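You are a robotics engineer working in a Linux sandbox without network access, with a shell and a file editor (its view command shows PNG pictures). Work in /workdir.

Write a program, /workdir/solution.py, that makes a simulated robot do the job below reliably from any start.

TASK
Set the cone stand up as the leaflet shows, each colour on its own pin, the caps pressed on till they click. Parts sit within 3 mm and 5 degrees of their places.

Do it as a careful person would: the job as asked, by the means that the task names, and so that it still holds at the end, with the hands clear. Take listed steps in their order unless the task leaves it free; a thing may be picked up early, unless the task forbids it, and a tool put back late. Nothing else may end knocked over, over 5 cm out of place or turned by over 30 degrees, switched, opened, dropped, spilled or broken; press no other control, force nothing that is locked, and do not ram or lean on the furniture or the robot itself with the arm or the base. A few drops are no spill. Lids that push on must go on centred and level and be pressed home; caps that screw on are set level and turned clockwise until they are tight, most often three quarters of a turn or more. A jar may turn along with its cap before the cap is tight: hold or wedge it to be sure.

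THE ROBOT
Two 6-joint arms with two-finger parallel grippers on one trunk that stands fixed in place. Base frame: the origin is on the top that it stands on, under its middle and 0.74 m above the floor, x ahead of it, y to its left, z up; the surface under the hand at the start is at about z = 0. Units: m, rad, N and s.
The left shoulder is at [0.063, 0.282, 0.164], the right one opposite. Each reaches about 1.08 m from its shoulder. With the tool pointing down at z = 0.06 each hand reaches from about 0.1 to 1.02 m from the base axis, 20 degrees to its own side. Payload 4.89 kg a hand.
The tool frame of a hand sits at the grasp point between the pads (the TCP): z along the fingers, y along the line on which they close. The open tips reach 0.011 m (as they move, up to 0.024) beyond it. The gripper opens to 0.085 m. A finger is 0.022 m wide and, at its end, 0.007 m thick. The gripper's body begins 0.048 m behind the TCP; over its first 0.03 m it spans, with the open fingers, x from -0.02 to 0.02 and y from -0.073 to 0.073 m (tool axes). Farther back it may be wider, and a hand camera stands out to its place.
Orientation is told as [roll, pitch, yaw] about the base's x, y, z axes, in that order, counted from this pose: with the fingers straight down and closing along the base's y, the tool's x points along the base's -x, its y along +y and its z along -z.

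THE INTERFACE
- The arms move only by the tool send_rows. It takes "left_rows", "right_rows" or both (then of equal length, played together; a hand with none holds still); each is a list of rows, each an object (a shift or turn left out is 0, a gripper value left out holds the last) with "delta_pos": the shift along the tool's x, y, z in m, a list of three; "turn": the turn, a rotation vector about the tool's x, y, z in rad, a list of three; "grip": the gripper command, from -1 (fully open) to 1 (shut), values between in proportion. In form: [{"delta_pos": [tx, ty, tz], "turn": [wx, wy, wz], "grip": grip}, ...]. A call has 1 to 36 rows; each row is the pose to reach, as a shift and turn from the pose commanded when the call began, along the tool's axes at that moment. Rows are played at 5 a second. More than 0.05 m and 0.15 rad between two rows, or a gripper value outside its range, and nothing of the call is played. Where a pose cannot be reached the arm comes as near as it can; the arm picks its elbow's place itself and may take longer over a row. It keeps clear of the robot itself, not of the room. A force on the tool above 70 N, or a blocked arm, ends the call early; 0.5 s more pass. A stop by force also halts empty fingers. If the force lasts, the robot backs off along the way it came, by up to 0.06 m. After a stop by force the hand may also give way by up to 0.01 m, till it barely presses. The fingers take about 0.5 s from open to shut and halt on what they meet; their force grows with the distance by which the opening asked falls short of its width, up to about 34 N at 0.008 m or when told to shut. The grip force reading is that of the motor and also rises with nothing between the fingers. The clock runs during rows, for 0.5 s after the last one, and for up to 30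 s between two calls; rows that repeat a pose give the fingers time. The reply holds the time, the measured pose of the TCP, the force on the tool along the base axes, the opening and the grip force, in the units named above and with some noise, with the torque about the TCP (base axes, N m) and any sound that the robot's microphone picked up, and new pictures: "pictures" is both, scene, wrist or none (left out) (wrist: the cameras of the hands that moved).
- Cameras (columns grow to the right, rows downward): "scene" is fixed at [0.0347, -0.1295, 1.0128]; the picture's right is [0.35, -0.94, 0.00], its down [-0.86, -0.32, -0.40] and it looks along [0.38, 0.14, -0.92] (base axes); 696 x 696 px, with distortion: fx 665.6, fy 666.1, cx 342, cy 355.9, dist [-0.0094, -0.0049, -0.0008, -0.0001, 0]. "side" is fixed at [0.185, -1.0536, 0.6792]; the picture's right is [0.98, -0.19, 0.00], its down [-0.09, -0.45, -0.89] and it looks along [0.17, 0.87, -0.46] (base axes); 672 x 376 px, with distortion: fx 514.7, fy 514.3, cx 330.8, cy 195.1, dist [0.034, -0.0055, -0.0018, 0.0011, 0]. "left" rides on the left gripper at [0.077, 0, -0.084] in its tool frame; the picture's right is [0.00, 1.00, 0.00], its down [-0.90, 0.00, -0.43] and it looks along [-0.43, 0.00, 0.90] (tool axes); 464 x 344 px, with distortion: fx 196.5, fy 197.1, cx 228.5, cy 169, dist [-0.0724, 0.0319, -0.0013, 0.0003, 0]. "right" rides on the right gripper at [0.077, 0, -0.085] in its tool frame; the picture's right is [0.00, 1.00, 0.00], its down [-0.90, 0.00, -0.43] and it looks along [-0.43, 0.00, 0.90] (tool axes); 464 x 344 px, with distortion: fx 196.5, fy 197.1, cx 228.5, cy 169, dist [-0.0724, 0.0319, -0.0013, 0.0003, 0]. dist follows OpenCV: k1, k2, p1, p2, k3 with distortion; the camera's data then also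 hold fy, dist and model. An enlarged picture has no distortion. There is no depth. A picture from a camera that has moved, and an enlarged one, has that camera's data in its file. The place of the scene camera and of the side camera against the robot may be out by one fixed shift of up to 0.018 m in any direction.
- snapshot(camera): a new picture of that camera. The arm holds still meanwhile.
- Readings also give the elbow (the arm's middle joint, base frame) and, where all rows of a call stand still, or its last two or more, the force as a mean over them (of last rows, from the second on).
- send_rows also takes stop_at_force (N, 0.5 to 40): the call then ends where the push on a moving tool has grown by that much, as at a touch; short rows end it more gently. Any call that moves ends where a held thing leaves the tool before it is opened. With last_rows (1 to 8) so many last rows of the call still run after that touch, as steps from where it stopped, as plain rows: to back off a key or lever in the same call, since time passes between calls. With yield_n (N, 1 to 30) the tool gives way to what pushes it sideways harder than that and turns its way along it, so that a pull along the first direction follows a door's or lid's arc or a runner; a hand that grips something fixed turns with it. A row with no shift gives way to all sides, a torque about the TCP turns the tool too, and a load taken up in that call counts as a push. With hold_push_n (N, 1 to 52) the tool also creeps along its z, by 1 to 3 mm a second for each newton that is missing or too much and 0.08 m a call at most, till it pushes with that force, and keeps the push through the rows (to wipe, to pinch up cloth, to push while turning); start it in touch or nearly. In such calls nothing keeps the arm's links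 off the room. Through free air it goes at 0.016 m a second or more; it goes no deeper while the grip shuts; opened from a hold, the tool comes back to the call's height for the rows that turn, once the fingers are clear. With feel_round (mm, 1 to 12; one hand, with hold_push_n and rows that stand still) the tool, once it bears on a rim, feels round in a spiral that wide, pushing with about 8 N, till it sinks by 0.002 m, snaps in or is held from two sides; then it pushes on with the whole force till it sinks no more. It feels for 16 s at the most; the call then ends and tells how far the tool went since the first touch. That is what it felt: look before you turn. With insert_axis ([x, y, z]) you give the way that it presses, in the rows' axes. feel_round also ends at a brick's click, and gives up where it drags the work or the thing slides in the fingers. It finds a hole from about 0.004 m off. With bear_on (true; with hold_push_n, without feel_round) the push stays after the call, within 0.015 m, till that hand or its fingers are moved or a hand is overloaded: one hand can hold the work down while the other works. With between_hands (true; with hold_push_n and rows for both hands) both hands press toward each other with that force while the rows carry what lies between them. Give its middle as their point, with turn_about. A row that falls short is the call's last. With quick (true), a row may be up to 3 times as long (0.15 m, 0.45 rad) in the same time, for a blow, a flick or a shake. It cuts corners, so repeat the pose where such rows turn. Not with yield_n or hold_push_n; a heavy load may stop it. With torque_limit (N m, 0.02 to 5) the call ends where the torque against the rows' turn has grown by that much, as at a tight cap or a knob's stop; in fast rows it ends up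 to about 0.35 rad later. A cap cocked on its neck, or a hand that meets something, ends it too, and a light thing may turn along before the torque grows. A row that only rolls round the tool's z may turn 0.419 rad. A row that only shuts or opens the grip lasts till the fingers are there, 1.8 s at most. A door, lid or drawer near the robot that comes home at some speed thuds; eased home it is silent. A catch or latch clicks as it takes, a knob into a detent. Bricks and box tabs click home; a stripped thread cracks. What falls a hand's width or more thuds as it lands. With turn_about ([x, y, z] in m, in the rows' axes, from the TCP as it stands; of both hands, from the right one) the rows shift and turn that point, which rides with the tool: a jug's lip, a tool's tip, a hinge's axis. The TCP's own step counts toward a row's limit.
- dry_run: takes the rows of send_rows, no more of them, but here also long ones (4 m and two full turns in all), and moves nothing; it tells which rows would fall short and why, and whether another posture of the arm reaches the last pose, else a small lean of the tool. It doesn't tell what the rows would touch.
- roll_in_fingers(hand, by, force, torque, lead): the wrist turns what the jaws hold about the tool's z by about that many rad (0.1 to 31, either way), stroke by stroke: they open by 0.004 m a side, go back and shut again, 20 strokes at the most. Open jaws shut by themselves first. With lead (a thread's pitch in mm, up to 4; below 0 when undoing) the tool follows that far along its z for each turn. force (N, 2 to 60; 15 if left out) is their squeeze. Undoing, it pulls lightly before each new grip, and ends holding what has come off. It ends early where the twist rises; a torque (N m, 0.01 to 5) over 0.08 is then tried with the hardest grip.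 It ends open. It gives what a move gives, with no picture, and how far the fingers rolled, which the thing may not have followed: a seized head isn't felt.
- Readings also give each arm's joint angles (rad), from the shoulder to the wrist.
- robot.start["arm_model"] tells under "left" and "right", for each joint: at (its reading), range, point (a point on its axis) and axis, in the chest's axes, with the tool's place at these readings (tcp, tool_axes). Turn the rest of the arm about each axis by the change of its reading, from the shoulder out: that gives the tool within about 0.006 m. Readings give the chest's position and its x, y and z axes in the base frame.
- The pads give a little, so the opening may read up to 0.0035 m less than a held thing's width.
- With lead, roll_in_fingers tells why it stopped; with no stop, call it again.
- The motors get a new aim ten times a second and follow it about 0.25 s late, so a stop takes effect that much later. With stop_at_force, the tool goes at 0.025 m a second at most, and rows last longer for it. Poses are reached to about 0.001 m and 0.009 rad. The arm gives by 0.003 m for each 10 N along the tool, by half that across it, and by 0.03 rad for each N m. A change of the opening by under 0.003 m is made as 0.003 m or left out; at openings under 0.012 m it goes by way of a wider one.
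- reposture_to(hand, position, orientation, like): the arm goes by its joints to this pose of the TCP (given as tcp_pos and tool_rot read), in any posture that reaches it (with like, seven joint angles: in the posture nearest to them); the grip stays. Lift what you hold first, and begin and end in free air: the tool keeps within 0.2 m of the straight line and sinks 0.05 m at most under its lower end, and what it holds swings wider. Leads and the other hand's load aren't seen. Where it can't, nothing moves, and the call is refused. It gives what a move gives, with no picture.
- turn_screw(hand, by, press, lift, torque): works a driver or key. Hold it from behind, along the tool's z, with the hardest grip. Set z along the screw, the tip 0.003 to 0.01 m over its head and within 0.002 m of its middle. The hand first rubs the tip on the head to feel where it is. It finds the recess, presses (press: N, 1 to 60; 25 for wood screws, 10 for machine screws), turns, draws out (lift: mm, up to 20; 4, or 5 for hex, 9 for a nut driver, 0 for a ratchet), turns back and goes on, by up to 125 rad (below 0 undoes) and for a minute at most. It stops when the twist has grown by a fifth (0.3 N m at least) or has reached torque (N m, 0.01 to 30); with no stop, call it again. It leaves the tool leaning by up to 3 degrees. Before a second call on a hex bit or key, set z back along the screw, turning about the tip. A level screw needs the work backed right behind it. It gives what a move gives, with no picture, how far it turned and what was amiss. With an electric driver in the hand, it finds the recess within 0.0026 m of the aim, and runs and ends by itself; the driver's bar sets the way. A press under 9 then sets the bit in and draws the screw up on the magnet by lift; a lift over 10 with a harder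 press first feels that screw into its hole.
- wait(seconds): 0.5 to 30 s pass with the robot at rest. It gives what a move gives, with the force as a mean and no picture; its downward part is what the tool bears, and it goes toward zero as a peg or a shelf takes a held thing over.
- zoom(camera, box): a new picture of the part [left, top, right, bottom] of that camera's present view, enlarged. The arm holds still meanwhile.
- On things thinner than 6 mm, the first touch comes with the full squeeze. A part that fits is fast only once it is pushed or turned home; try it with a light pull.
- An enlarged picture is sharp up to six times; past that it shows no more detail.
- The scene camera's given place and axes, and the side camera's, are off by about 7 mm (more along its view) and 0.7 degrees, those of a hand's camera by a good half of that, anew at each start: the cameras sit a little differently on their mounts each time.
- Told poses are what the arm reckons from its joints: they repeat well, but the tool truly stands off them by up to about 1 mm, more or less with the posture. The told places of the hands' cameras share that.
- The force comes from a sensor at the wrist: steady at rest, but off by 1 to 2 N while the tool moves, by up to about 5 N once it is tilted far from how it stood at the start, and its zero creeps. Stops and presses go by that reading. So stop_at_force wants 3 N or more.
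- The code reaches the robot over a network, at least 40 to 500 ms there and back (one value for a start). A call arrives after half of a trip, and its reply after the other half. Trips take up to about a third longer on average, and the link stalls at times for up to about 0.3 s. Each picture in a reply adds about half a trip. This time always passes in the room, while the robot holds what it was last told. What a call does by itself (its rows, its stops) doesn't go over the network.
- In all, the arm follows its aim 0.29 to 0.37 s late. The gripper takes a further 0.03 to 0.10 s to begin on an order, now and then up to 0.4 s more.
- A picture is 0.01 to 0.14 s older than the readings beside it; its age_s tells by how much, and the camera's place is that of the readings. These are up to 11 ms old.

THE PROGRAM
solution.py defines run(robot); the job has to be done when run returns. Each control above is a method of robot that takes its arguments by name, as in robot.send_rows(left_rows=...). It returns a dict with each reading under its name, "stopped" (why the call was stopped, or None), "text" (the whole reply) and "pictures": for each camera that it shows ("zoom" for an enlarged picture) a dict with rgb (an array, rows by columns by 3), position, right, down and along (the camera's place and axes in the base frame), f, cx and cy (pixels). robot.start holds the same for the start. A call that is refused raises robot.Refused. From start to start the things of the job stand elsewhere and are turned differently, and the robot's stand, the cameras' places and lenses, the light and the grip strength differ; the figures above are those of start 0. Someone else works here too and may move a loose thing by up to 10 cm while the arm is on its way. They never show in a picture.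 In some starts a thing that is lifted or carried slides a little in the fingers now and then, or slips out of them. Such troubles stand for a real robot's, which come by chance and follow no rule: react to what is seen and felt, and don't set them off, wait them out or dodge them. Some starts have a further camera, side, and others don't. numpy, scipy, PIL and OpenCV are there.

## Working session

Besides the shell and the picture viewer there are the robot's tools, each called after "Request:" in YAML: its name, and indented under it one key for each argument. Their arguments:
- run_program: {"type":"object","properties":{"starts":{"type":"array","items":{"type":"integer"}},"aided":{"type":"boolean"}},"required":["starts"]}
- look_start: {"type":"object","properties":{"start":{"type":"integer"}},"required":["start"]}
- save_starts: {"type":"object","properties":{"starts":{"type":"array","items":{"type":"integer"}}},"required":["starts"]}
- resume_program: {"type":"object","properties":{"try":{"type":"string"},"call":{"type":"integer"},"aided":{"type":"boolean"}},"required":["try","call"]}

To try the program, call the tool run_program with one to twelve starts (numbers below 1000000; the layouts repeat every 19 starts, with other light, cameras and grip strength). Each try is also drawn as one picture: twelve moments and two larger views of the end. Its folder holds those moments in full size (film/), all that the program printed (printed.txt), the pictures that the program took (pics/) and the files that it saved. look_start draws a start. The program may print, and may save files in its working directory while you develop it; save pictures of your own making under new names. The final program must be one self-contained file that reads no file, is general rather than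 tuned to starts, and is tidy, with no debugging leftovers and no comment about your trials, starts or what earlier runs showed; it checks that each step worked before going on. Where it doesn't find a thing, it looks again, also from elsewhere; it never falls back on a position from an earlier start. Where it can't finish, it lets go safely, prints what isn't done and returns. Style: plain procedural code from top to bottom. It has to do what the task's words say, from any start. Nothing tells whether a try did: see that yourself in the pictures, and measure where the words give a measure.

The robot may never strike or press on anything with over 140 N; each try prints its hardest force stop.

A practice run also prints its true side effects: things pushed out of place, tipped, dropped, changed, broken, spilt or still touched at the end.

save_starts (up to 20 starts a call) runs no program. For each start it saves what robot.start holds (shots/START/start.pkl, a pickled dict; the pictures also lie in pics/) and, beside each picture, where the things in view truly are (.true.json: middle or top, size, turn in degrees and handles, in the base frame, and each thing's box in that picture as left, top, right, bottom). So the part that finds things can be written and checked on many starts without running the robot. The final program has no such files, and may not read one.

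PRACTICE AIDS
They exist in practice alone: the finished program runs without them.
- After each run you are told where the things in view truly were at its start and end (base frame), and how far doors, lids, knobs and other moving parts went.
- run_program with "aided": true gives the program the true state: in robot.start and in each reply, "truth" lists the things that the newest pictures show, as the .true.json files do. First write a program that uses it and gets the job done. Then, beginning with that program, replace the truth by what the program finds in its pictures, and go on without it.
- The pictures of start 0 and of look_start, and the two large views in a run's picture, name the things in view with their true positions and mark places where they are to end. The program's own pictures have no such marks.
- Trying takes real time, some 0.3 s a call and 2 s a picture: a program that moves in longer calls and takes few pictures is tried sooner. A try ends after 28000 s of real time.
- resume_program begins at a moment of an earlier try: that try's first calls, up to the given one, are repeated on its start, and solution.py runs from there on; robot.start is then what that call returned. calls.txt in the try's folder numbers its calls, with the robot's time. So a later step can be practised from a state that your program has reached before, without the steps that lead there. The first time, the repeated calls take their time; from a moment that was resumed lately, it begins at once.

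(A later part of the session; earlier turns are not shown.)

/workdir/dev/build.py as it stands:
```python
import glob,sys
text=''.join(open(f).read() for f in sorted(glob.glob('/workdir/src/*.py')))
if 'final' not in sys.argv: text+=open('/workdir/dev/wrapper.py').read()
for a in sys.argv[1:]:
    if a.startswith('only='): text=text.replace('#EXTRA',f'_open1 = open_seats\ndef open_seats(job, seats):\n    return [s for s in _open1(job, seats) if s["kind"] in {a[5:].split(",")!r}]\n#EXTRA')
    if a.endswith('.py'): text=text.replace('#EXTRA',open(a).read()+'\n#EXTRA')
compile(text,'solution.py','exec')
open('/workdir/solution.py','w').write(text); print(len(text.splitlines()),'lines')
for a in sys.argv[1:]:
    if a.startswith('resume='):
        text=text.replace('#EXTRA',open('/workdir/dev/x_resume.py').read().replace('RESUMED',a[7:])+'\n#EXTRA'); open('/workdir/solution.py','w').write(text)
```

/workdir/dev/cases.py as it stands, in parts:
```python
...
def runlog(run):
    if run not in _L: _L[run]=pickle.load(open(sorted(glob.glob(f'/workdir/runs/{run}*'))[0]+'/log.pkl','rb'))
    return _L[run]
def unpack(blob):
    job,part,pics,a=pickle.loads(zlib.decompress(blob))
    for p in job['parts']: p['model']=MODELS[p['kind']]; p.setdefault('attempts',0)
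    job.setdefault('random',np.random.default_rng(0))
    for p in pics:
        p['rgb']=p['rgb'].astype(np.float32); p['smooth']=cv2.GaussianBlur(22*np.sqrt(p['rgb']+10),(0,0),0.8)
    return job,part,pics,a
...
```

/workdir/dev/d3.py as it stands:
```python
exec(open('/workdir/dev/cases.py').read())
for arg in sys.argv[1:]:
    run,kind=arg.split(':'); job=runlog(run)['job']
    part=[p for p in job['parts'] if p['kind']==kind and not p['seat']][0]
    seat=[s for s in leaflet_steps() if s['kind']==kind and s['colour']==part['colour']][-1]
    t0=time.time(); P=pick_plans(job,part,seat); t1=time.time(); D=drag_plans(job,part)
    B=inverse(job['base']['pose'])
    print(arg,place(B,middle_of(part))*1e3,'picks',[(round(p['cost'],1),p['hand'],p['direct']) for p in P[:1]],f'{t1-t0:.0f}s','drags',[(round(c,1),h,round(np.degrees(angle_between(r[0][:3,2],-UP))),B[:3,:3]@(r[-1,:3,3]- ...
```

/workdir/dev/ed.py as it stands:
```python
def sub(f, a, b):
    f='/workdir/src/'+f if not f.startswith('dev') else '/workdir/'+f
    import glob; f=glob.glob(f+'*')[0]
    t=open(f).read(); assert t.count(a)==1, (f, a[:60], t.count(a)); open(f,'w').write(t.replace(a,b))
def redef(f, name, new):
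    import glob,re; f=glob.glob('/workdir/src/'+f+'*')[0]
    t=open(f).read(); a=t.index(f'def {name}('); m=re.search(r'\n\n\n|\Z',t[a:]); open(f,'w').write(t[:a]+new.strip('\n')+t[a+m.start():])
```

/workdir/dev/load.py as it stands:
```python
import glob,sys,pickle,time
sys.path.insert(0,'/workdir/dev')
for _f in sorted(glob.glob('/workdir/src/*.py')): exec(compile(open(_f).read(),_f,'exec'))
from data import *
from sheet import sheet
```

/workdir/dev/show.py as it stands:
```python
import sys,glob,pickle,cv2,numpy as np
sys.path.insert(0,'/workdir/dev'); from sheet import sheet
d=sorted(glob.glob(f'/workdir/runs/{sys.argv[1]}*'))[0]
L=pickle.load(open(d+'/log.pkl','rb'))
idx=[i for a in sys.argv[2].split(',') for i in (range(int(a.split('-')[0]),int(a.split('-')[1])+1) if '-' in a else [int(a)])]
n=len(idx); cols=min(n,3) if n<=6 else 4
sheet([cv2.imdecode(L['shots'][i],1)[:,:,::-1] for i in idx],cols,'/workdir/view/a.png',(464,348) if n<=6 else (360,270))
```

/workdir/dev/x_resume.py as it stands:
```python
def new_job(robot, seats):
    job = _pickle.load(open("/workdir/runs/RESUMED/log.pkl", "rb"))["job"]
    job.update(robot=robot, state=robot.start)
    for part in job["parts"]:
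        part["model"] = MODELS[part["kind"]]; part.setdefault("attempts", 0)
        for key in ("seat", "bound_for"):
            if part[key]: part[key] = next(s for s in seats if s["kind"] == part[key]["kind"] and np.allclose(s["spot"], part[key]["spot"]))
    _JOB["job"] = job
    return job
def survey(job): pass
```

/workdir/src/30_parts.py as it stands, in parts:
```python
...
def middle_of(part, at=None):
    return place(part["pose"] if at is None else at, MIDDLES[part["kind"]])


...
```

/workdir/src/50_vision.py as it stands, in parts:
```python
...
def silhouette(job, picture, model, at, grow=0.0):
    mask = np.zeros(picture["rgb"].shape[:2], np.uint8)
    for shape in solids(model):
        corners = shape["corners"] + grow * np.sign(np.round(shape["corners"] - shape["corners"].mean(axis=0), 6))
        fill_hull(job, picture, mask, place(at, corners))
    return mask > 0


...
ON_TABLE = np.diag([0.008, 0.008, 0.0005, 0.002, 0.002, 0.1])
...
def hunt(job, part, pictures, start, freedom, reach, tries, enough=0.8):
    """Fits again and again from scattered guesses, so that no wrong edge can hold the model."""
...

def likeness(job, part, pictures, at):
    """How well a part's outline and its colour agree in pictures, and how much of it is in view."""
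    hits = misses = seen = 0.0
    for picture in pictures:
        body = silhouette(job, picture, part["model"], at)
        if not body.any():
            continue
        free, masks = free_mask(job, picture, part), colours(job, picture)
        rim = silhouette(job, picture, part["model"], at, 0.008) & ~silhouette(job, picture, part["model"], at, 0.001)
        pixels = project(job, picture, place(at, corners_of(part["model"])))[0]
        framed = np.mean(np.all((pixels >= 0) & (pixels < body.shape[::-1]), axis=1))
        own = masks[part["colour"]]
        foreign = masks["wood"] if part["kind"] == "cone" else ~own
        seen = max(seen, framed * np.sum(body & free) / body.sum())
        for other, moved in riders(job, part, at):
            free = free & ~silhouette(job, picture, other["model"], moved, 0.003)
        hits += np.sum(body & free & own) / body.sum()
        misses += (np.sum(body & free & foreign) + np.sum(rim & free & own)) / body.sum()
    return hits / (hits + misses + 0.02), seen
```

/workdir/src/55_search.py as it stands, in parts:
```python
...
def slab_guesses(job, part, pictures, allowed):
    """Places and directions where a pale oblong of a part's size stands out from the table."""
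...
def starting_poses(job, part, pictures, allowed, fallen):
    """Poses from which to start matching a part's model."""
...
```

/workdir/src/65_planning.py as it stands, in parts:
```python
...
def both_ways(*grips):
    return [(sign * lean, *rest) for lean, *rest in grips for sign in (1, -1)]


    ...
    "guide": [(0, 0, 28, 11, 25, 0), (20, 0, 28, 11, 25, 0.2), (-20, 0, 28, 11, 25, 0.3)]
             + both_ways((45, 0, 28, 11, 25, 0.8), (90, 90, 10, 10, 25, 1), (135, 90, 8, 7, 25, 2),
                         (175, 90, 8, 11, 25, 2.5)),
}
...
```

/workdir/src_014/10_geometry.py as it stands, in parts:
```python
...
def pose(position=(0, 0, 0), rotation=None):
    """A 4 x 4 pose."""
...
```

Request:
run_program:
  starts: [70,71,72,73,74,75]

```text
start 70: the program ran to its end; ended at 1658 s after 944 calls; force stops 0; side effects: none; picture: runs/023_start70/film.png
truly, at the start (base frame, m): stand base middle [0.388, -0.002, 0.073], turned -84.0 degrees; cone holder middle [0.325, 0.4, 0.021], turned 44.0 degrees; red thread cone middle [0.523, -0.31, 0.057], turned 80.0 degrees; cone holder middle [0.193, 0.326, 0.021], turned 46.0 degrees; teal thread cone middle [0.151, -0.135, 0.057], turned -136.0 degrees; cone holder middle [0.387, 0.238, 0.021], turned 157.0 degrees; yellow thread cone middle [0.553, -0.199, 0.057], turned 167.0 degrees; square mast middle [0.225, 0.082, 0.006], turned 44.0 degrees; thread guide middle [0.466, 0.273, 0.022], turned -91.0 degrees; cone cap middle [0.338, -0.314, 0.007], turned 63.0 degrees; cone cap middle [0.546, -0.016, 0.007], turned -15.0 degrees; cone cap middle [0.183, -0.267, 0.007], turned -167.0 degrees; leaflet middle [0.613, 0.318, 0.133], turned -90.0 degrees; press spindle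 middle [0.398, -0.5, 0.069], turned -90.0 degrees
truly, at the end (base frame, m): stand base middle [0.388, -0.002, 0.073], turned -84.0 degrees; cone holder middle [0.362, 0.078, 0.039], turned 63.0 degrees; red thread cone middle [0.363, 0.076, 0.079], turned -173.0 degrees; cone holder middle [0.379, -0.086, 0.039], turned -24.0 degrees; teal thread cone middle [0.37, -0.004, 0.079], turned -147.0 degrees; cone holder middle [0.37, -0.003, 0.039], turned 166.0 degrees; yellow thread cone middle [0.378, -0.085, 0.079], turned -178.0 degrees; square mast middle [0.432, 0.003, 0.143], turned 96.0 degrees; thread guide middle [0.433, 0.003, 0.265], turned -84.0 degrees; cone cap middle [0.37, -0.004, 0.142], turned 13.0 degrees; cone cap middle [0.379, -0.085, 0.142], turned -59.0 degrees; cone cap middle [0.362, 0.078, 0.142], turned -23.0 degrees; press spindle middle [0.398, -0.5, 0.069], turned -90.0 degrees; leaflet middle [0.613, 0.318, 0.133], turned -90.0 degrees; punch die middle [0.288, -0.455, 0.015], turned -90.0 degrees
test drop; trying again
the red cone is not where it was; trying again
test drop; trying again
The cone stand is set up.

start 71: the program ran to its end; ended at 2764 s after 1257 calls; force stops 0; side effects: none; picture: runs/023_start71/film.png
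truly, at the start (base frame, m): stand base middle [0.565, -0.083, 0.073], turned 168.0 degrees; cone holder middle [0.286, 0.155, 0.021], turned 87.0 degrees; red thread cone middle [0.231, -0.248, 0.057], turned 51.0 degrees; cone holder middle [0.404, 0.265, 0.021], turned 154.0 degrees; teal thread cone middle [0.382, -0.177, 0.057], turned -93.0 degrees; cone holder middle [0.302, 0.012, 0.021], turned 15.0 degrees; yellow thread cone middle [0.405, -0.288, 0.057], turned -40.0 degrees; square mast middle [0.216, -0.027, 0.006], turned 55.0 degrees; thread guide middle [0.423, 0.111, 0.022], turned 56.0 degrees; cone cap middle [0.288, -0.073, 0.007], turned 2.0 degrees; cone cap middle [0.56, -0.278, 0.007], turned -162.0 degrees; cone cap middle [0.279, 0.08, 0.007], turned 135.0 degrees; leaflet middle [0.619, 0.303, 0.133], turned -91.0 degrees; press spindle middle [0.398, -0.55, 0.069], turned -90.0 degrees
truly, at the end (base frame, m): stand base middle [0.565, -0.083, 0.073], turned 168.0 degrees; cone holder middle [0.488, -0.048, 0.039], turned 144.0 degrees; red thread cone middle [0.648, -0.083, 0.079], turned 108.0 degrees; cone holder middle [0.568, -0.065, 0.039], turned -94.0 degrees; teal thread cone middle [0.567, -0.065, 0.079], turned -31.0 degrees; cone holder middle [0.649, -0.083, 0.039], turned -29.0 degrees; yellow thread cone middle [0.487, -0.048, 0.079], turned 6.0 degrees; square mast middle [0.556, -0.126, 0.143], turned -12.0 degrees; thread guide middle [0.303, -0.021, 0.013], turned -90.0 degrees; cone cap middle [0.568, -0.065, 0.142], turned -22.0 degrees; cone cap middle [0.649, -0.082, 0.142], turned -133.0 degrees; cone cap middle [0.488, -0.048, 0.142], turned 115.0 degrees; press spindle middle [0.398, -0.55, 0.069],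 turned -90.0 degrees; leaflet middle [0.619, 0.303, 0.133], turned -91.0 degrees
test drop; trying again
the red cone is not where it was; trying again
test drop; trying again
the guide is not where it was; trying again
Stopping: the guide could not be fitted
Not done: guide

start 72: the program ran to its end; ended at 2240 s after 1108 calls; force stops 0; side effects: none; picture: runs/023_start72/film.png
truly, at the start (base frame, m): stand base middle [0.409, 0.02, 0.073], turned -97.0 degrees; cone holder middle [0.363, 0.243, 0.021], turned -45.0 degrees; red thread cone middle [0.391, -0.292, 0.057], turned 103.0 degrees; cone holder middle [0.178, 0.261, 0.021], turned -165.0 degrees; teal thread cone middle [0.171, 0.048, 0.057], turned 143.0 degrees; cone holder middle [0.568, -0.021, 0.021], turned -172.0 degrees; yellow thread cone middle [0.434, -0.194, 0.057], turned 158.0 degrees; square mast middle [0.248, 0.095, 0.006], turned 56.0 degrees; thread guide middle [0.288, 0.368, 0.022], turned -164.0 degrees; cone cap middle [0.291, 0.066, 0.007], turned 156.0 degrees; cone cap middle [0.335, -0.161, 0.007], turned -166.0 degrees; cone cap middle [0.571, -0.131, 0.007], turned -178.0 degrees; leaflet middle [0.615, 0.407, 0.133], turned -94.0 degrees; press spindle middle [0.398, -0.45, 0.069], turned -90.0 degrees
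truly, at the end (base frame, m): stand base middle [0.409, 0.02, 0.073], turned -97.0 degrees; cone holder middle [0.401, 0.103, 0.039], turned -37.0 degrees; red thread cone middle [0.401, 0.103, 0.079], turned 159.0 degrees; cone holder middle [0.391, 0.023, 0.039], turned 128.0 degrees; teal thread cone middle [0.39, 0.022, 0.079], turned 37.0 degrees; cone holder middle [0.381, -0.059, 0.039], turned 130.0 degrees; yellow thread cone middle [0.382, -0.059, 0.079], turned 157.0 degrees; square mast middle [0.452, 0.015, 0.143], turned 83.0 degrees; thread guide middle [0.452, 0.015, 0.265], turned -97.0 degrees; cone cap middle [0.381, -0.059, 0.142], turned 11.0 degrees; cone cap middle [0.401, 0.104, 0.142], turned -58.0 degrees; cone cap middle [0.391, 0.022, 0.142], turned 38.0 degrees; press spindle middle [0.398, -0.45, 0.069], turned -90.0 degrees; leaflet middle [0.615, 0.407, 0.133], turned -94.0 degrees
test drop; trying again
The cone stand is set up.

start 73: the program ran to its end; ended at 1490 s after 901 calls; force stops 0; side effects: none; picture: runs/023_start73/film.png
truly, at the start (base frame, m): stand base middle [0.396, 0.116, 0.073], turned 1.0 degrees; cone holder middle [0.22, 0.326, 0.021], turned 6.0 degrees; red thread cone middle [0.352, -0.153, 0.057], turned -170.0 degrees; cone holder middle [0.356, 0.269, 0.021], turned -27.0 degrees; teal thread cone middle [0.241, -0.041, 0.057], turned -92.0 degrees; cone holder middle [0.084, 0.096, 0.021], turned 115.0 degrees; yellow thread cone middle [0.207, -0.146, 0.057], turned 69.0 degrees; square mast middle [0.21, 0.134, 0.006], turned 67.0 degrees; thread guide middle [0.429, 0.319, 0.022], turned -94.0 degrees; cone cap middle [0.331, -0.236, 0.007], turned -178.0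 degrees; cone cap middle [0.508, -0.051, 0.007], turned -68.0 degrees; cone cap middle [0.393, -0.054, 0.007], turned -109.0 degrees; leaflet middle [0.569, 0.438, 0.133], turned -93.0 degrees; press spindle middle [0.348, -0.4, 0.069], turned -90.0 degrees
truly, at the end (base frame, m): stand base middle [0.396, 0.116, 0.073], turned 1.0 degrees; cone holder middle [0.396, 0.098, 0.039], turned -85.0 degrees; red thread cone middle [0.312, 0.097, 0.079], turned 131.0 degrees; cone holder middle [0.477, 0.099, 0.039], turned -2.0 degrees; teal thread cone middle [0.395, 0.1, 0.079], turned -83.0 degrees; cone holder middle [0.314, 0.097, 0.039], turned -53.0 degrees; yellow thread cone middle [0.478, 0.1, 0.079], turned 142.0 degrees; square mast middle [0.395, 0.16, 0.143], turned 1.0 degrees; thread guide middle [0.395, 0.16, 0.265], turned -179.0 degrees; cone cap middle [0.478, 0.099, 0.142], turned -109.0 degrees; cone cap middle [0.396, 0.098, 0.142], turned -116.0 degrees; cone cap middle [0.314, 0.097, 0.142], turned -150.0 degrees; press spindle middle [0.348, -0.4, 0.069], turned -90.0 degrees; leaflet middle [0.569, 0.438, 0.133], turned -93.0 degrees
test drop; trying again
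something has been moved; trying again
test drop; trying again
The cone stand is set up.

start 74: the program ran to its end; ended at 3597 s after 1451 calls; force stops 0; side effects: none; picture: runs/023_start74/film.png
truly, at the start (base frame, m): stand base middle [0.359, -0.018, 0.073], turned -90.0 degrees; cone holder middle [0.369, 0.32, 0.021], turned 11.0 degrees; red thread cone middle [0.173, -0.044, 0.057], turned -14.0 degrees; cone holder middle [0.295, 0.157, 0.021], turned -88.0 degrees; teal thread cone middle [0.281, -0.405, 0.057], turned -76.0 degrees; cone holder middle [0.512, -0.109, 0.021], turned -99.0 degrees; yellow thread cone middle [0.535, -0.206, 0.057], turned 110.0 degrees; square mast middle [0.244, -0.03, 0.006], turned 55.0 degrees; thread guide middle [0.48, 0.219, 0.022], turned -73.0 degrees; cone cap middle [0.218, 0.159, 0.007], turned -95.0 degrees; cone cap middle [0.187, -0.218, 0.007], turned -52.0 degrees; cone cap middle [0.334, -0.302, 0.007], turned -166.0 degrees; leaflet middle [0.635, 0.26, 0.133], turned -90.0 degrees
truly, at the end (base frame, m): stand base middle [0.359, -0.018, 0.073], turned -90.0 degrees; cone holder middle [0.34, 0.064, 0.039], turned -103.0 degrees; red thread cone middle [0.339, 0.064, 0.079], turned 16.0 degrees; cone holder middle [0.341, -0.018, 0.039], turned -156.0 degrees; teal thread cone middle [0.34, -0.017, 0.079], turned -33.0 degrees; cone holder middle [0.341, -0.1, 0.039], turned 162.0 degrees; yellow thread cone middle [0.341, -0.099, 0.079], turned 90.0 degrees; square mast middle [0.403, -0.018, 0.143], turned 90.0 degrees; thread guide middle [0.569, -0.128, 0.016], turned -31.0 degrees; cone cap middle [0.341, 0.064, 0.142], turned -119.0 degrees; cone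 cap middle [0.341, -0.018, 0.142], turned -18.0 degrees; cone cap middle [0.341, -0.1, 0.142], turned -132.0 degrees; press spindle middle [0.398, -0.55, 0.069], turned -90.0 degrees; leaflet middle [0.635, 0.26, 0.133], turned -90.0 degrees
test drop; trying again
the holder slipped out of the right hand; trying again
test drop; trying again
the cap slipped out of the left hand; trying again
test drop; trying again
the base had to be looked for; trying again
test drop; trying again
the guide is not where it was; trying again
the guide is not to be seen; trying again
the guide slipped out of the right hand; trying again
the guide slipped out of the left hand; trying again
Stopping: the guide could not be fitted
Not done: guide

start 75: the program ran to its end; ended at 4152 s after 1800 calls; force stops 0; side effects: none; picture: runs/023_start75/film.png
truly, at the start (base frame, m): stand base middle [0.357, 0.071, 0.073], turned -83.0 degrees; cone holder middle [0.235, 0.353, 0.021], turned -21.0 degrees; red thread cone middle [0.461, -0.216, 0.057], turned 43.0 degrees; cone holder middle [0.338, 0.372, 0.021], turned -104.0 degrees; teal thread cone middle [0.182, 0.187, 0.057], turned 106.0 degrees; cone holder middle [0.397, 0.29, 0.021], turned -72.0 degrees; yellow thread cone middle [0.496, -0.102, 0.057], turned -67.0 degrees; square mast middle [0.249, 0.103, 0.006], turned 59.0 degrees; thread guide middle [0.467, 0.357, 0.022], turned -84.0 degrees; cone cap middle [0.288, -0.114, 0.007], turned 139.0 degrees; cone cap middle [0.112, 0.079, 0.007], turned -83.0 degrees; cone cap middle [0.308, -0.331, 0.007], turned -97.0 degrees; leaflet middle [0.633, 0.344, 0.133], turned -90.0 degrees; press spindle middle [0.398, -0.45, 0.069], turned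 -90.0 degrees; punch die middle [0.288, -0.405, 0.015], turned -90.0 degrees
truly, at the end (base frame, m): stand base middle [0.357, 0.071, 0.073], turned -83.0 degrees; cone holder middle [0.349, -0.013, 0.039], turned -149.0 degrees; red thread cone middle [0.328, 0.149, 0.079], turned 79.0 degrees; cone holder middle [0.339, 0.068, 0.039], turned 13.0 degrees; teal thread cone middle [0.34, 0.068, 0.079], turned 51.0 degrees; cone holder middle [0.329, 0.149, 0.039], turned 126.0 degrees; yellow thread cone middle [0.349, -0.011, 0.079], turned -106.0 degrees; square mast middle [0.401, 0.076, 0.143], turned -83.0 degrees; thread guide middle [0.354, 0.37, 0.013], turned -150.0 degrees; cone cap middle [0.329, 0.15, 0.142], turned 161.0 degrees; cone cap middle [0.349, -0.013, 0.142], turned -153.0 degrees; cone cap middle [0.339, 0.068, 0.142], turned -26.0 degrees; press spindle middle [0.398, -0.45, 0.069], turned -90.0 degrees; leaflet middle [0.633, 0.344, 0.133], turned -90.0 degrees
test drop; trying again
the red cone is not where it was; trying again
the red cone is not to be seen; trying again
the red cone is not where it was; trying again
the red cone is not to be seen; trying again
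the red cone is not where it was; trying again
test drop; trying again
the cap is not where it was; trying again
test drop; trying again
the guide is not where it was; trying again
Stopping: the guide could not be fitted
Not done: guide
```

```bash
cd /workdir && for s in 71 75; do echo == $s; awk '/FILL guide/{f=1} f' runs/023_start$s/dev.log | grep -vE "  m#" | head -42 | cut -c1-170; done
```

```text
== 71
[860|1494] FILL guide pale [ 0. 44.] real 1136s
[860|1494]   plans [421.6 109.   15.3] ['0.70 left 0 True']
[878|1518]   reply None thud [-0.8, 1.0, 0.1] [0.5296, -0.0455, 0.3424] 0.0304
[878|1522] DROPPED guide [528.9 -46.4 317.1]
[879|1523]   LOSE guide [528.9 -46.2 317.3]
[879|1523] SETBACK in travel test drop
[888|1535]   search #190 guide [588.8  41.7  12.6] up -0.00
[899|1556]   search #192 guide [589.4  42.9  12.5] up 0.00
[899|1556]   plans [589.4  42.9  12.5] []
[899|1556]   DRAG guide [589.4  42.9  12.5] ['-1.6 left lean 8 [-60.   0.   0.]']
[907|1590]   LOSE guide [589.4  42.9  12.5]
[917|1603]   search #195 guide [529.4  41.7  13.5] up -0.06
[926|1636]   search #197 guide [529.8  42.6  12.7] up 0.01
[926|1636]   plans [529.8  42.6  12.7] ['12.06 left 1 False']
[940|1687]   SET DOWN guide
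[945|1730]   down 60.0 stop=False F=[-0.8, 0.3, -0.2] B[228.    9.   32.5]
[946|1737]   down 28.0 stop=True F=[-0.4, 0.4, 0.8] B[227.6   9.1  12.3]
[947|1738]   LOSE guide [325.5 -50.6  12.5]
[958|1757]   search #202 guide [324.2 -51.   25.8] up -0.16
[965|1787]   search #204 guide [324.2 -49.9  14. ] up 0.02
[965|1787]   plans [324.2 -49.9  14. ] ['10.43 left 1 False']
[981|1841]   SET DOWN guide
[986|1879]   down 60.0 stop=False F=[-0.8, 0.4, 0.1] B[201.1 131.   32.5]
[987|1885]   down 28.0 stop=True F=[-0.6, 0.3, 0.6] B[201.8 129.8  13.4]
[988|1886]   LOSE guide [ 325.4 -174.2   13.6]
[1000|1904]   search #209 guide [ 309.3 -175.7   15.4] up 1.00
[1007|1933]   search #211 guide [ 320.5 -185.1   19.6] up -0.67
[1007|1933]   plans [ 320.5 -185.1   19.6] ['12.38 left 42 False']
[1016|1976]   LOSE guide [ 320.5 -185.1   19.6]
[1016|1976] SETBACK in pick the guide is not where it was
[1026|1991]   search #215 guide [ 322.6 -177.    19.6] up -0.67
[1033|2023]   search #217 guide [ 324.2 -174.    13.7] up -0.08
[1033|2023]   plans [ 324.2 -174.    13.7] ['10.45 left 4 False']
[1042|2066]   LOSE guide [ 324.2 -174.    13.7]
[1042|2066] SETBACK in pick the guide is not where it was
[1052|2081]   search #221 guide [ 325.1 -175.3   21.4] up -0.26
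[1059|2112]   search #223 guide [ 324.  -173.9   14. ] up -0.05
[1059|2112]   plans [ 324.  -173.9   14. ] ['10.52 left 3 False']
[1074|2166]   SET DOWN guide
[1079|2198]   down 60.0 stop=False F=[-0.5, 0.6, 0.0] B[198.2 137.1  33.1]
[1080|2205]   down 28.0 stop=True F=[-0.8, 0.2, 1.1] B[197.7 137.3  14.2]
[1081|2206]   LOSE guide [ 325.8 -174.6   14.3]
== 75
[1417|3051] FILL guide pale [ 0. 44.] real 2727s
[1417|3051]   plans [467.6 357.   15.6] ['0.84 left 20 True']
[1438|3081]   reply None thud, thud [-0.7, -0.5, 1.8] [0.3506, 0.2872, 0.4577] 0.0312
[1438|3083] DROPPED guide [351.7 288.3 432.4]
[1439|3084]   LOSE guide [351.5 288.6 432.5]
[1439|3084] SETBACK in travel test drop
[1447|3100]   search #375 guide [410.2 557.   12.7] up -0.00
[1455|3130]   search #377 guide [410.5 556.4  12.6] up 0.00
[1455|3130]   plans [410.5 556.4  12.6] []
[1455|3130]   DRAG guide [410.5 556.4  12.6] ['-4.1 left lean 23 [-15.5 -58.    0. ]']
[1461|3180]   LOSE guide [410.5 556.4  12.6]
[1470|3191]   search #380 guide [421.6 577.4  19.6] up -0.67
[1477|3214]   search #382 guide [432.3 575.3  20.5] up -0.48
[1477|3214]   plans [432.3 575.3  20.5] ['10.74 left 29 False']
[1488|3249]   LOSE guide [433.5 576.3  20.5]
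[1488|3249] SETBACK in pick the guide is not where it was
[1493|3255]   search #387 guide [417.8 562.   19.6] up -0.67
[1500|3270]   search #388 guide [425.  578.2  19.7] up -0.67
[1500|3270]   plans [425.  578.2  19.7] []
[1500|3270]   DRAG guide [425.  578.2  19.7] ['-3.8 left lean 30 [-42.4 -42.4   0. ]']
[1506|3324]   LOSE guide [425.  578.2  19.7]
[1513|3335]   search #391 guide [373.  517.3  12.6] up -0.00
[1520|3348]   search #392 guide [372.6 517.8  12.1] up -0.00
[1520|3348]   plans [372.6 517.8  12.1] ['10.83 left 0 False']
[1528|3382]   LOSE guide [372.6 517.8  12.1]
[1528|3382] SETBACK in pick the guide is not where it was
[1536|3394]   search #396 guide [393.5 535.8  21.1] up -0.53
[1543|3417]   search #398 guide [393.6 536.5  19.3] up -0.41
[1543|3417]   DRAG guide [393.6 536.5  19.3] ['-4.8 left lean 8 [-30. -52.   0.]']
[1549|3472]   LOSE guide [393.6 536.5  19.3]
[1559|3491]   search #401 guide [360.8 482.2  19.2] up -0.67
[1566|3514]   search #403 guide [363.3 484.9  19.1] up -0.40
[1566|3514]   plans [363.3 484.9  19.1] ['12.08 right 24 False']
[1580|3564]   LOSE guide [365.5 485.8  18.9]
[1580|3564] SETBACK in pick the guide is not where it was
[1590|3579]   search #408 guide [360.9 482.1  15.3] up -0.12
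[1597|3598]   search #410 guide [361.  482.5  12.6] up 0.01
[1597|3598]   plans [361.  482.5  12.6] ['12.11 left 1 False']
[1609|3639]   SET DOWN guide
[1614|3666]   down 60.0 stop=False F=[-0.9, 0.6, 1.3] B[-312.7   16.9   33.4]
[1615|3672]   down 28.0 stop=True F=[-0.6, -0.1, 2.0] B[-312.7   17.5   13.1]
[1616|3674]   LOSE guide [350.7 375.1  12.2]
```

```bash
cd /workdir && for s in 74; do echo == $s; awk '/FILL guide/{f=1} f' runs/023_start$s/dev.log | grep -vE "  m#" | head -90 | cut -c1-150; done
```

```text
== 74
[947|1859] FILL guide pale [ 0. 44.] real 1097s
[947|1859]   plans [479.3 218.3  15.8] ['0.77 right 0 True']
[975|1902]   reply None thud [0.9, -1.9, -0.1] [0.3731, -0.0172, 0.3338] 0.0304
[975|1904] DROPPED guide [372.4 -16.6 308.7]
[976|1906]   LOSE guide [372.3 -16.5 308.8]
[976|1906] SETBACK in glide test drop
[985|1922]   search #209 guide [565.6 -16.7  12.6] up 0.00
[993|1939]   search #211 guide [565.1 -15.8  13.3] up 0.00
[993|1939]   plans [565.1 -15.8  13.3] ['10.81 left 0 False']
[1012|1981]   SET DOWN guide
[1019|2018]   down 60.0 stop=False F=[-0.2, 0.3, 0.6] B[165.4 231.9  31.8]
[1020|2024]   down 28.0 stop=True F=[-0.1, 0.0, 1.9] B[165.4 231.9  13.7]
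[1021|2026]   LOSE guide [ 575.6 -175.5   14.4]
[1034|2051]   search #216 guide [ 570.2 -173.2   19.5] up -0.67
[1043|2088]   search #218 guide [ 573.9 -176.5   30.1] up -0.35
[1043|2088]   plans [ 573.9 -176.5   30.1] ['11.84 right 21 False']
[1049|2128]   LOSE guide [ 573.9 -176.5   30.1]
[1049|2128] SETBACK in pick the guide is not where it was
[1056|2139]   search #222 guide [ 572.5 -175.5   19.8] up -0.67
[1063|2173]   search #224 guide [ 574.  -176.6   29.5] up -0.35
[1063|2173]   plans [ 574.  -176.6   29.5] ['11.04 right 20 False']
[1069|2212]   LOSE guide [ 574.  -176.6   29.5]
[1069|2212] SETBACK in pick the guide is not where it was
[1077|2228]   search #228 guide [ 575.3 -176.3   25.1] up -0.39
[1084|2262]   search #230 guide [ 577.9 -177.6   19. ] up -0.38
[1084|2262]   plans [ 577.9 -177.6   19. ] ['11.74 right 23 False']
[1090|2301]   LOSE guide [ 577.9 -177.6   19. ]
[1090|2301] SETBACK in pick the guide is not where it was
[1098|2318]   search #234 guide [ 569.8 -173.9   19.6] up -0.67
[1105|2351]   search #236 guide [ 577.7 -177.6   19.7] up -0.38
[1105|2351]   plans [ 577.7 -177.6   19.7] ['12.33 right 23 False']
[1111|2391]   LOSE guide [ 577.7 -177.6   19.7]
[1111|2391] SETBACK in pick the guide is not where it was
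[1118|2402]   search #240 guide [ 573.1 -175.8   19.7] up -0.67
[1126|2438]   search #242 guide [ 577.5 -177.8   19.5] up -0.34
[1126|2438]   DRAG guide [ 577.5 -177.8   19.5] ['-6.7 left lean 6 [-42.4 -42.4   0. ]']
[1135|2502]   LOSE guide [ 577.5 -177.8   19.5]
[1147|2526]   search #245 guide [ 536.8 -220.    17.7] up -0.42
[1156|2563]   search #247 guide [ 534.3 -217.7   13.6] up 0.00
[1156|2563]   plans [ 534.3 -217.7   13.6] ['10.71 left 0 False']
[1173|2628]   SET DOWN guide
[1179|2669]   down 60.0 stop=False F=[-0.7, 0.3, -0.1] B[146.1 225.6  32.2]
[1180|2675]   down 28.0 stop=True F=[-0.1, 0.4, 0.5] B[146.  225.5  14.1]
[1181|2677]   LOSE guide [ 574.8 -150.5   14.8]
[1194|2703]   search #252 guide [ 573.4 -151.7   26.2] up -0.48
[1203|2738]   search #254 guide [ 575.5 -153.8   20.7] up -0.44
[1203|2738]   plans [ 575.5 -153.8   20.7] ['12.46 right 26 False']
[1211|2782]   LOSE guide [ 575.5 -153.8   20.7]
[1211|2782] SETBACK in pick the guide is not where it was
[1219|2794]   search #258 guide [ 571.4 -148.9   32.9] up -0.41
[1227|2830]   search #260 guide [ 574.  -150.7   13.3] up -0.00
[1227|2830]   plans [ 574.  -150.7   13.3] ['11.63 left 0 False']
[1242|2891]   SET DOWN guide
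[1247|2918]   down 60.0 stop=False F=[-0.6, 0.2, 0.0] B[220.6 175.3  32.1]
[1248|2925]   down 28.0 stop=True F=[-0.5, 0.6, 1.2] B[220.6 175.7  11. ]
[1249|2926]   LOSE guide [ 524.8 -224.9   11.9]
[1262|2953]   search #265 guide [ 520.3 -219.5   19.7] up -0.67
[1270|2987]   search #267 guide None
[1277|3029]   search #270 guide None
[1284|3068]   search #274 guide None
[1295|3117]   search #278 guide None
[1304|3165]   search #282 guide None
[1313|3216]   search #286 guide None
[1342|3274]   search #290 guide None
[1351|3312]   search #295 guide None
[1361|3332]   no route left [254.  339.8 488.4]
[1361|3332]   no route left [356.8 187.9 432.9]
[1370|3353]   search #299 guide None
[1370|3353] SETBACK in relocate the guide is not to be seen
[1378|3372]   search #304 guide None
[1386|3406]   search #306 guide [ 523.7 -224.3   15. ] up 0.04
[1395|3451]   search #310 guide [ 524.4 -224.8   12.8] up -0.00
[1395|3451]   plans [ 524.4 -224.8   12.8] ['11.83 right 0 False']
[1407|3477]   SET DOWN guide
[1412|3508]   reply stopped in row 1 (right hand): the held thing left the tool; the commanded pose is now the None [1.0, -2.3, -0.7] [0.5721, -0.1446
[1412|3510]   LOSE guide [ 574.5 -149.5   92.2]
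[1412|3510] SETBACK in play the guide slipped out of the right hand
[1419|3518]   search #315 guide [ 566.3 -130.4   12.4] up -0.00
[1426|3529]   search #317 guide [ 566.3 -129.3   13. ] up -0.00
[1426|3529]   plans [ 566.3 -129.3   13. ] ['10.68 left 0 False']
[1441|3562]   SET DOWN guide
[1446|3583]   reply stopped in row 14 (left hand): the held thing left the tool; the commanded pose is now the None [-1.0, 0.1, 0.4] [0.5781, -0.1202,
[1446|3587]   LOSE guide [ 574.8 -124.7   54.2]
[1446|3587] SETBACK in play the guide slipped out of the left hand
[1451|3596] END real 2658s
```

```bash
cd /workdir && python3 dev/show.py 023_start74 211,212,216-221,224,225,230,231; awk '/FILL guide/{f=1} f' runs/023_start74/dev.log | grep -E "  m#" | head -12
```

```text
[955|1875]   m#205 guide 1.00/1 [-0.3  1.2  0.2] [0 0 0] 
[958|1881]   m#206 guide 1.00/1 [0.  0.1 0.1] [0 0 0] 
[963|1889]   m#207 guide* 1.00/1 [-0.2  0.6  0. ] [ 0 -1 -1] 
[967|1894]   m#208 guide* 0.95/1 [-0.2  0.2 -0.2] [0 1 1] 
[1001|1962]   m#214 guide 0.96/1 [ 0.2 -0.4 -0.3] [0 0 1] 
[1006|1970]   m#215 guide 0.99/1 [ 0.4  0.1 -0.3] [0 0 0] 
[1048|2126]   m#221 guide 0.55/13 [-5.4  6.7 -0.1] [  0   0 -13] 
[1068|2209]   m#227 guide 0.48/13 [ 6.3 -0.9 -0.1] [ 0  0 -3] 
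[1089|2298]   m#233 guide 0.48/13 [-0.1  0.6 -0. ] [0 0 0] 
[1110|2388]   m#239 guide 0.60/13 [ 3.2 -0.2 -0.1] [0 0 1] 
[1166|2613]   m#250 guide 0.88/1 [ 0.5 -0.4 -0.3] [ 0  0 -3] 
[1169|2619]   m#251 guide 0.88/1 [ 0.2 -0.2 -0.4] [ 0  0 -2] 
```

View /workdir/view/a.png

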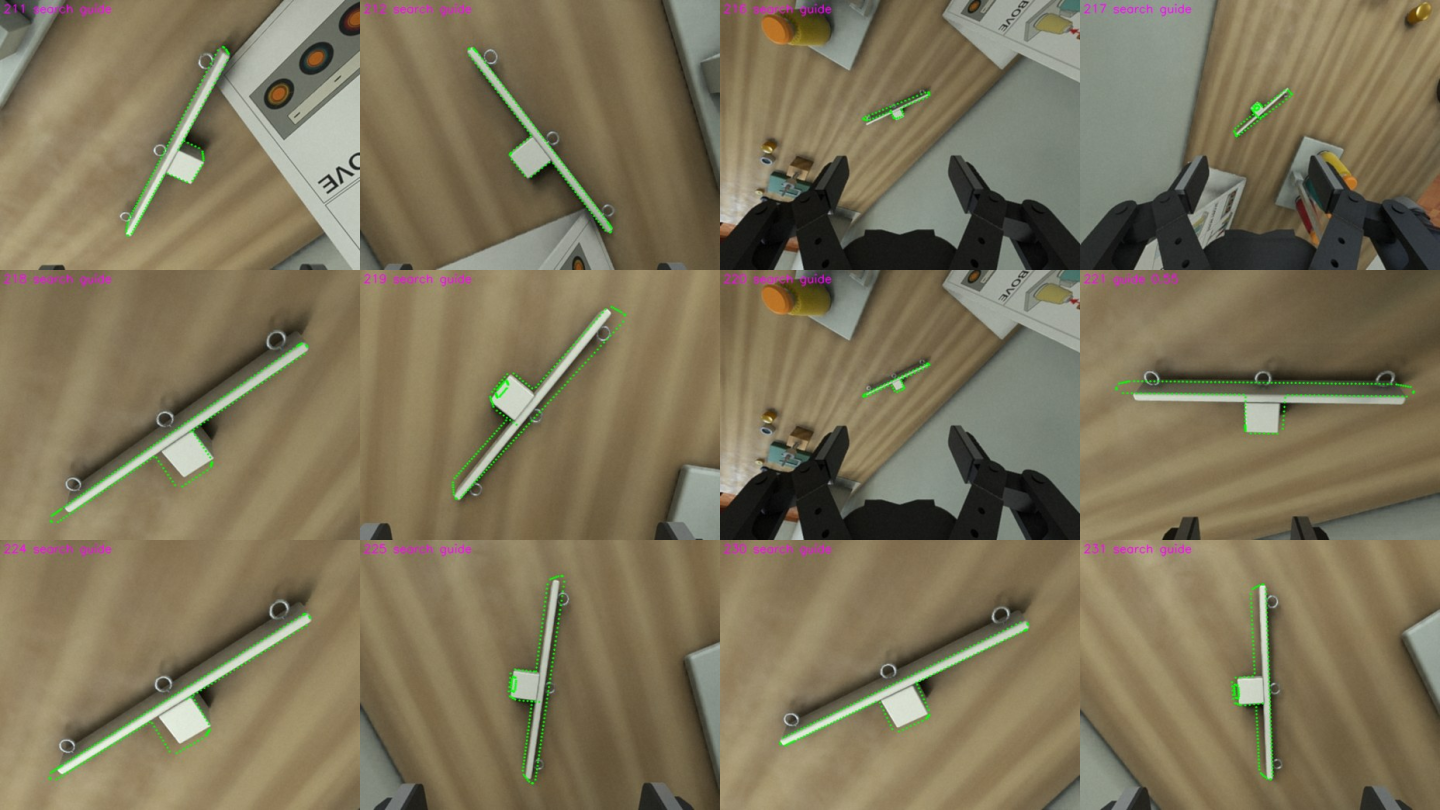

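```bash
cd /workdir && cat dev/t_search.py && python3 - <<'EOF'
exec(open('/workdir/dev/ed.py').read())
sub('50','''def likeness(job, part, pictures, at):
''','''def upper_faces(model, at):
    """A model made of the face that each of its boxes turns upward in a pose."""
    axis = np.abs(at[2, :3]).argmax()
    return [dict(shape, corners=shape["corners"][(shape["corners"] - shape["centre"])[:, axis] * at[2, axis] > 0])
            for shape in model if shape["kind"] == "box"]


def likeness(job, part, pictures, at):
''')
sub('50','''        foreign = masks["wood"] if part["kind"] == "cone" else ~own
''','''        foreign = masks["wood"] if part["kind"] == "cone" else ~own
        if part["kind"] == "guide":  # Its steep faces take on the table's colour.
            foreign = foreign & silhouette(job, picture, upper_faces(part["model"], at), at)
''')
sub('65','''both_ways((45, 0, 28, 11, 25, 0.8), (90, 90, 10, 10, 25, 1), (135, 90, 8, 7, 25, 2),
                         (175, 90, 8, 11, 25, 2.5)),''','''both_ways((45, 0, 28, 11, 25, 0.8), (55, 90, -1, 0, 25, 1.4), (70, 90, 5, 7, 25, 1.2),
                         (90, 90, 10, 10, 25, 1), (135, 90, 8, 7, 25, 2), (175, 90, 8, 11, 25, 2.5)),''')
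EOF
python3 dev/build.py; export OMP_NUM_THREADS=1; python3 dev/d3.py 023_start71:guide 023_start75:guide
```

```text
exec(open('/workdir/dev/cases.py').read())
ims=[]
for arg in sys.argv[1:]:
    run,n=arg.split(':'); job,part,pics,(a,k)=unpack([c for c in runlog(run)['cases'] if c[1]==int(n) and c[0]=='search'][-1][2])
    t0=time.time(); r=search(job,part,pics,*a,**k)
    print(arg,name_of(part),None if r is None else (middle_of(part,r)*1e3,r[:3,2].round(2).tolist(),'sup %.2f'%fit(job,part,pics,r,UNBOUND*0.01,0.001)[1],np.round(likeness(job,part,pics,r),2).tolist()),f'{time.time()-t0:.0f}s',flush=True)
    ims+=[draw(job,part,p,r,arg) for p in pics[:2]]
sheet(ims,4,'/workdir/view/a.png',(360,270))
2084 linesTraceback (most recent call last):
  File "/workdir/dev/d3.py", line 6, in <module>
    t0=time.time(); P=pick_plans(job,part,seat); t1=time.time(); D=drag_plans(job,part)
                      ~~~~~~~~~~^^^^^^^^^^^^^^^
  File "/workdir/src/65_planning.py", line 156, in pick_plans
    options, width = list(grasps(job, part, *grip)), grip[-1] / 1000
                     ~~~~^^^^^^^^^^^^^^^^^^^^^^^^^^
  File "/workdir/src/65_planning.py", line 86, in grasps
    at = part["pose"] @ symmetry @ grip
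         ~~~~~~~~~~~~~^~~~~~~~~~
ValueError: matmul: Input operand 0 does not have enough dimensions (has 0, gufunc core with signature (n?,k),(k,m?)->(n?,m?) requires 1)
```

```bash
cd /workdir && export OMP_NUM_THREADS=1; (python3 dev/t_search.py 023_start74:{216,218,222,224,228,230,245,252,254,267,270,274} > /tmp/a.txt 2>&1 & python3 dev/t_search.py 023_start71:{202,209,211,215,221} 023_start75:{380,382,388,396,398,403} > /tmp/b.txt 2>&1; wait); cat /tmp/a.txt /tmp/b.txt
```

```text
023_start74:216 guide (array([ 578.3, -170.3,   26.6]), [-0.8, 0.47, -0.37], 'sup 0.71', [0.74, 1.0]) 19s
023_start74:218 guide (array([ 575.4, -175.4,   13.9]), [-0.87, 0.5, -0.0], 'sup 0.92', [0.97, 1.0]) 8s
023_start74:222 guide (array([ 574.5, -175.2,   19.6]), [-0.82, 0.42, -0.38], 'sup 0.79', [0.76, 1.0]) 20s
023_start74:224 guide (array([ 579.9, -167.7,   13.5]), [-0.87, 0.5, 0.0], 'sup 0.74', [0.75, 1.0]) 37s
023_start74:228 guide (array([ 575.3, -176.3,   25.1]), [-0.8, 0.46, -0.39], 'sup 0.78', [0.82, 1.0]) 19s
023_start74:230 guide (array([ 577.9, -177.6,   19. ]), [-0.8, 0.46, -0.38], 'sup 0.75', [0.89, 1.0]) 37s
023_start74:245 guide (array([ 533.2, -218.5,   26.9]), [-0.79, 0.45, -0.41], 'sup 0.77', [0.79, 1.0]) 18s
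023_start74:252 guide (array([ 573.3, -151.8,   26.3]), [-0.44, 0.76, -0.48], 'sup 0.80', [0.83, 1.0]) 18s
023_start74:254 guide (array([ 575.5, -153.8,   20.7]), [-0.45, 0.78, -0.44], 'sup 0.59', [0.89, 1.0]) 36s
023_start74:267 guide (array([ 523.3, -222.7,   12.5]), [-0.47, 0.88, -0.0], 'sup 0.56', [0.74, 1.0]) 35s
023_start74:270 guide (array([ 501.5, -210. ,   12.7]), [0.5, -0.86, -0.0], 'sup 0.58', [0.68, 1.0]) 36s
023_start74:274 guide (array([ 493.3, -225.5,   19.5]), [0.36, -0.65, -0.67], 'sup 0.44', [0.55, 1.0]) 34s
023_start71:202 guide (array([324.2, -51. ,  25.3]), [-0.86, -0.48, -0.17], 'sup 0.84', [0.9, 1.0]) 17s
023_start71:209 guide (array([ 323.8, -175.4,   12.7]), [-0.87, -0.5, -0.0], 'sup 0.87', [0.95, 1.0]) 4s
023_start71:211 guide (array([ 301.5, -186. ,   19.6]), [0.86, 0.5, -0.01], 'sup 0.81', [0.62, 1.0]) 32s
023_start71:215 guide (array([ 295.5, -178.8,   19.7]), [0.64, 0.37, -0.67], 'sup 0.60', [0.78, 1.0]) 20s
023_start71:221 guide (array([ 325.1, -175.3,   21.4]), [-0.83, -0.49, -0.26], 'sup 0.81', [0.83, 1.0]) 20s
023_start75:380 guide (array([429.7, 572.2,  14.4]), [-0.76, -0.64, -0.06], 'sup 0.95', [0.91, 1.0]) 16s
023_start75:382 guide (array([429.8, 572.8,  12.5]), [-0.76, -0.64, -0.0], 'sup 0.99', [0.92, 1.0]) 7s
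023_start75:388 guide (array([427.8, 571. ,  17.3]), [-0.74, -0.67, -0.01], 'sup 0.74', [0.79, 1.0]) 35s
023_start75:396 guide (array([370.4, 515.5,  20.7]), [0.63, 0.55, -0.55], 'sup 0.66', [0.81, 1.0]) 17s
023_start75:398 guide (array([393.6, 536.5,  19.3]), [-0.69, -0.59, -0.41], 'sup 0.75', [0.78, 1.0]) 31s
023_start75:403 guide (array([363.3, 484.9,  19.1]), [-0.69, -0.6, -0.4], 'sup 0.79', [0.78, 1.0]) 32s
```

```bash
cd /workdir && cat > dev/d8.py <<'EOF'
exec(open('/workdir/dev/cases.py').read())
for arg in sys.argv[1:]:
    run,n=arg.split(':'); job,part,pics,(a,k)=unpack([c for c in runlog(run)['cases'] if c[1]==int(n) and c[0]=='search'][-1][2])
    near,within=a[0],a[1]
    allowed=lambda s: np.linalg.norm(s-near[:2],axis=-1)<within
    print(arg,near*1e3,within,len(pics),list(slab_guesses(job,part,pics,allowed)))
    st=[(likeness(job,part,pics,s)[0],s) for s in starting_poses(job,part,pics,allowed,True)]
    for i,(l,s) in enumerate(sorted(st,key=lambda e:-e[0])):
        if abs(s[2,2])<0.1 and i<40:
            at,sup=hunt(job,part,pics,s,ON_TABLE,0.006,5,0.72)
            print(i,round(l,2),middle_of(part,s)*1e3,s[:3,2].round(2).tolist(),'->',middle_of(part,at)*1e3,round(sup,2))
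EOF
export OMP_NUM_THREADS=1; python3 dev/d8.py 023_start74:230 023_start74:216 023_start75:403
```

```text
023_start74:230 [ 575.3 -176.3   25.1] 0.05 3 [(np.float64(0.5590000000000005), np.float64(-0.16599999999999948), np.float64(1.0471975511965976))]
4 0.4 [ 569.  -173.2   12.6] [-0.87, 0.5, 0.0] -> [ 575.6 -175.6   12.8] 0.95
6 0.4 [ 559.  -166.    12.6] [0.87, -0.5, 0.0] -> [ 553.7 -163.2   12.7] 0.71
18 0.33 [ 569.  -173.2   12.6] [0.87, -0.5, 0.0] -> [ 568.  -168.9   12.6] 0.36
20 0.3 [ 562.8 -180.1   12.6] [0.87, -0.5, 0.0] -> [ 562.9 -177.7   12.6] 0.32
21 0.26 [ 562.8 -180.1   12.6] [-0.87, 0.5, 0.0] -> [ 567.2 -178.6   13. ] 0.54
23 0.2 [ 559.  -166.    12.6] [-0.87, 0.5, 0.0] -> [ 570.7 -172.7   13.1] 0.61
023_start74:216 [ 575.6 -175.5    0. ] 0.35 2 [(np.float64(0.5590000000000005), np.float64(-0.16899999999999948), np.float64(1.0471975511965976))]
3 0.47 [ 569.5 -172.3   12.6] [-0.87, 0.49, 0.0] -> [ 569.1 -171.7   12.9] 0.82
8 0.44 [ 559.  -169.    12.6] [0.87, -0.5, 0.0] -> [ 560.7 -167.6   12.8] 0.57
13 0.34 [ 569.5 -172.3   12.6] [0.87, -0.49, 0.0] -> [ 567.5 -172.2   12.6] 0.49
15 0.22 [ 559.  -169.    12.6] [-0.87, 0.5, 0.0] -> [ 569.1 -171.7   12.9] 0.82
023_start75:403 [360.8 482.2  19.2] 0.05 3 [(np.float64(0.34900000000000037), np.float64(0.473000000000001), np.float64(2.234021442552742))]
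18 0.38 [357.9 471.5  12.6] [-0.76, -0.65, 0.0] -> [361.  482.6  12.6] 0.93
19 0.37 [350.  480.3  12.6] [-0.76, -0.65, 0.0] -> [361.  482.6  12.6] 0.93
20 0.32 [349.  473.   12.6] [0.79, 0.62, 0.0] -> [349.9 470.4  13.6] 0.44
21 0.31 [350.  480.3  12.6] [0.76, 0.65, 0.0] -> [349.6 470.7  13.6] 0.44
22 0.31 [357.9 471.5  12.6] [0.76, 0.65, 0.0] -> [354.7 475.6  12.4] 0.32
23 0.24 [349.  473.   12.6] [-0.79, -0.62, 0.0] -> [356.3 478.2  12.6] 0.38
```

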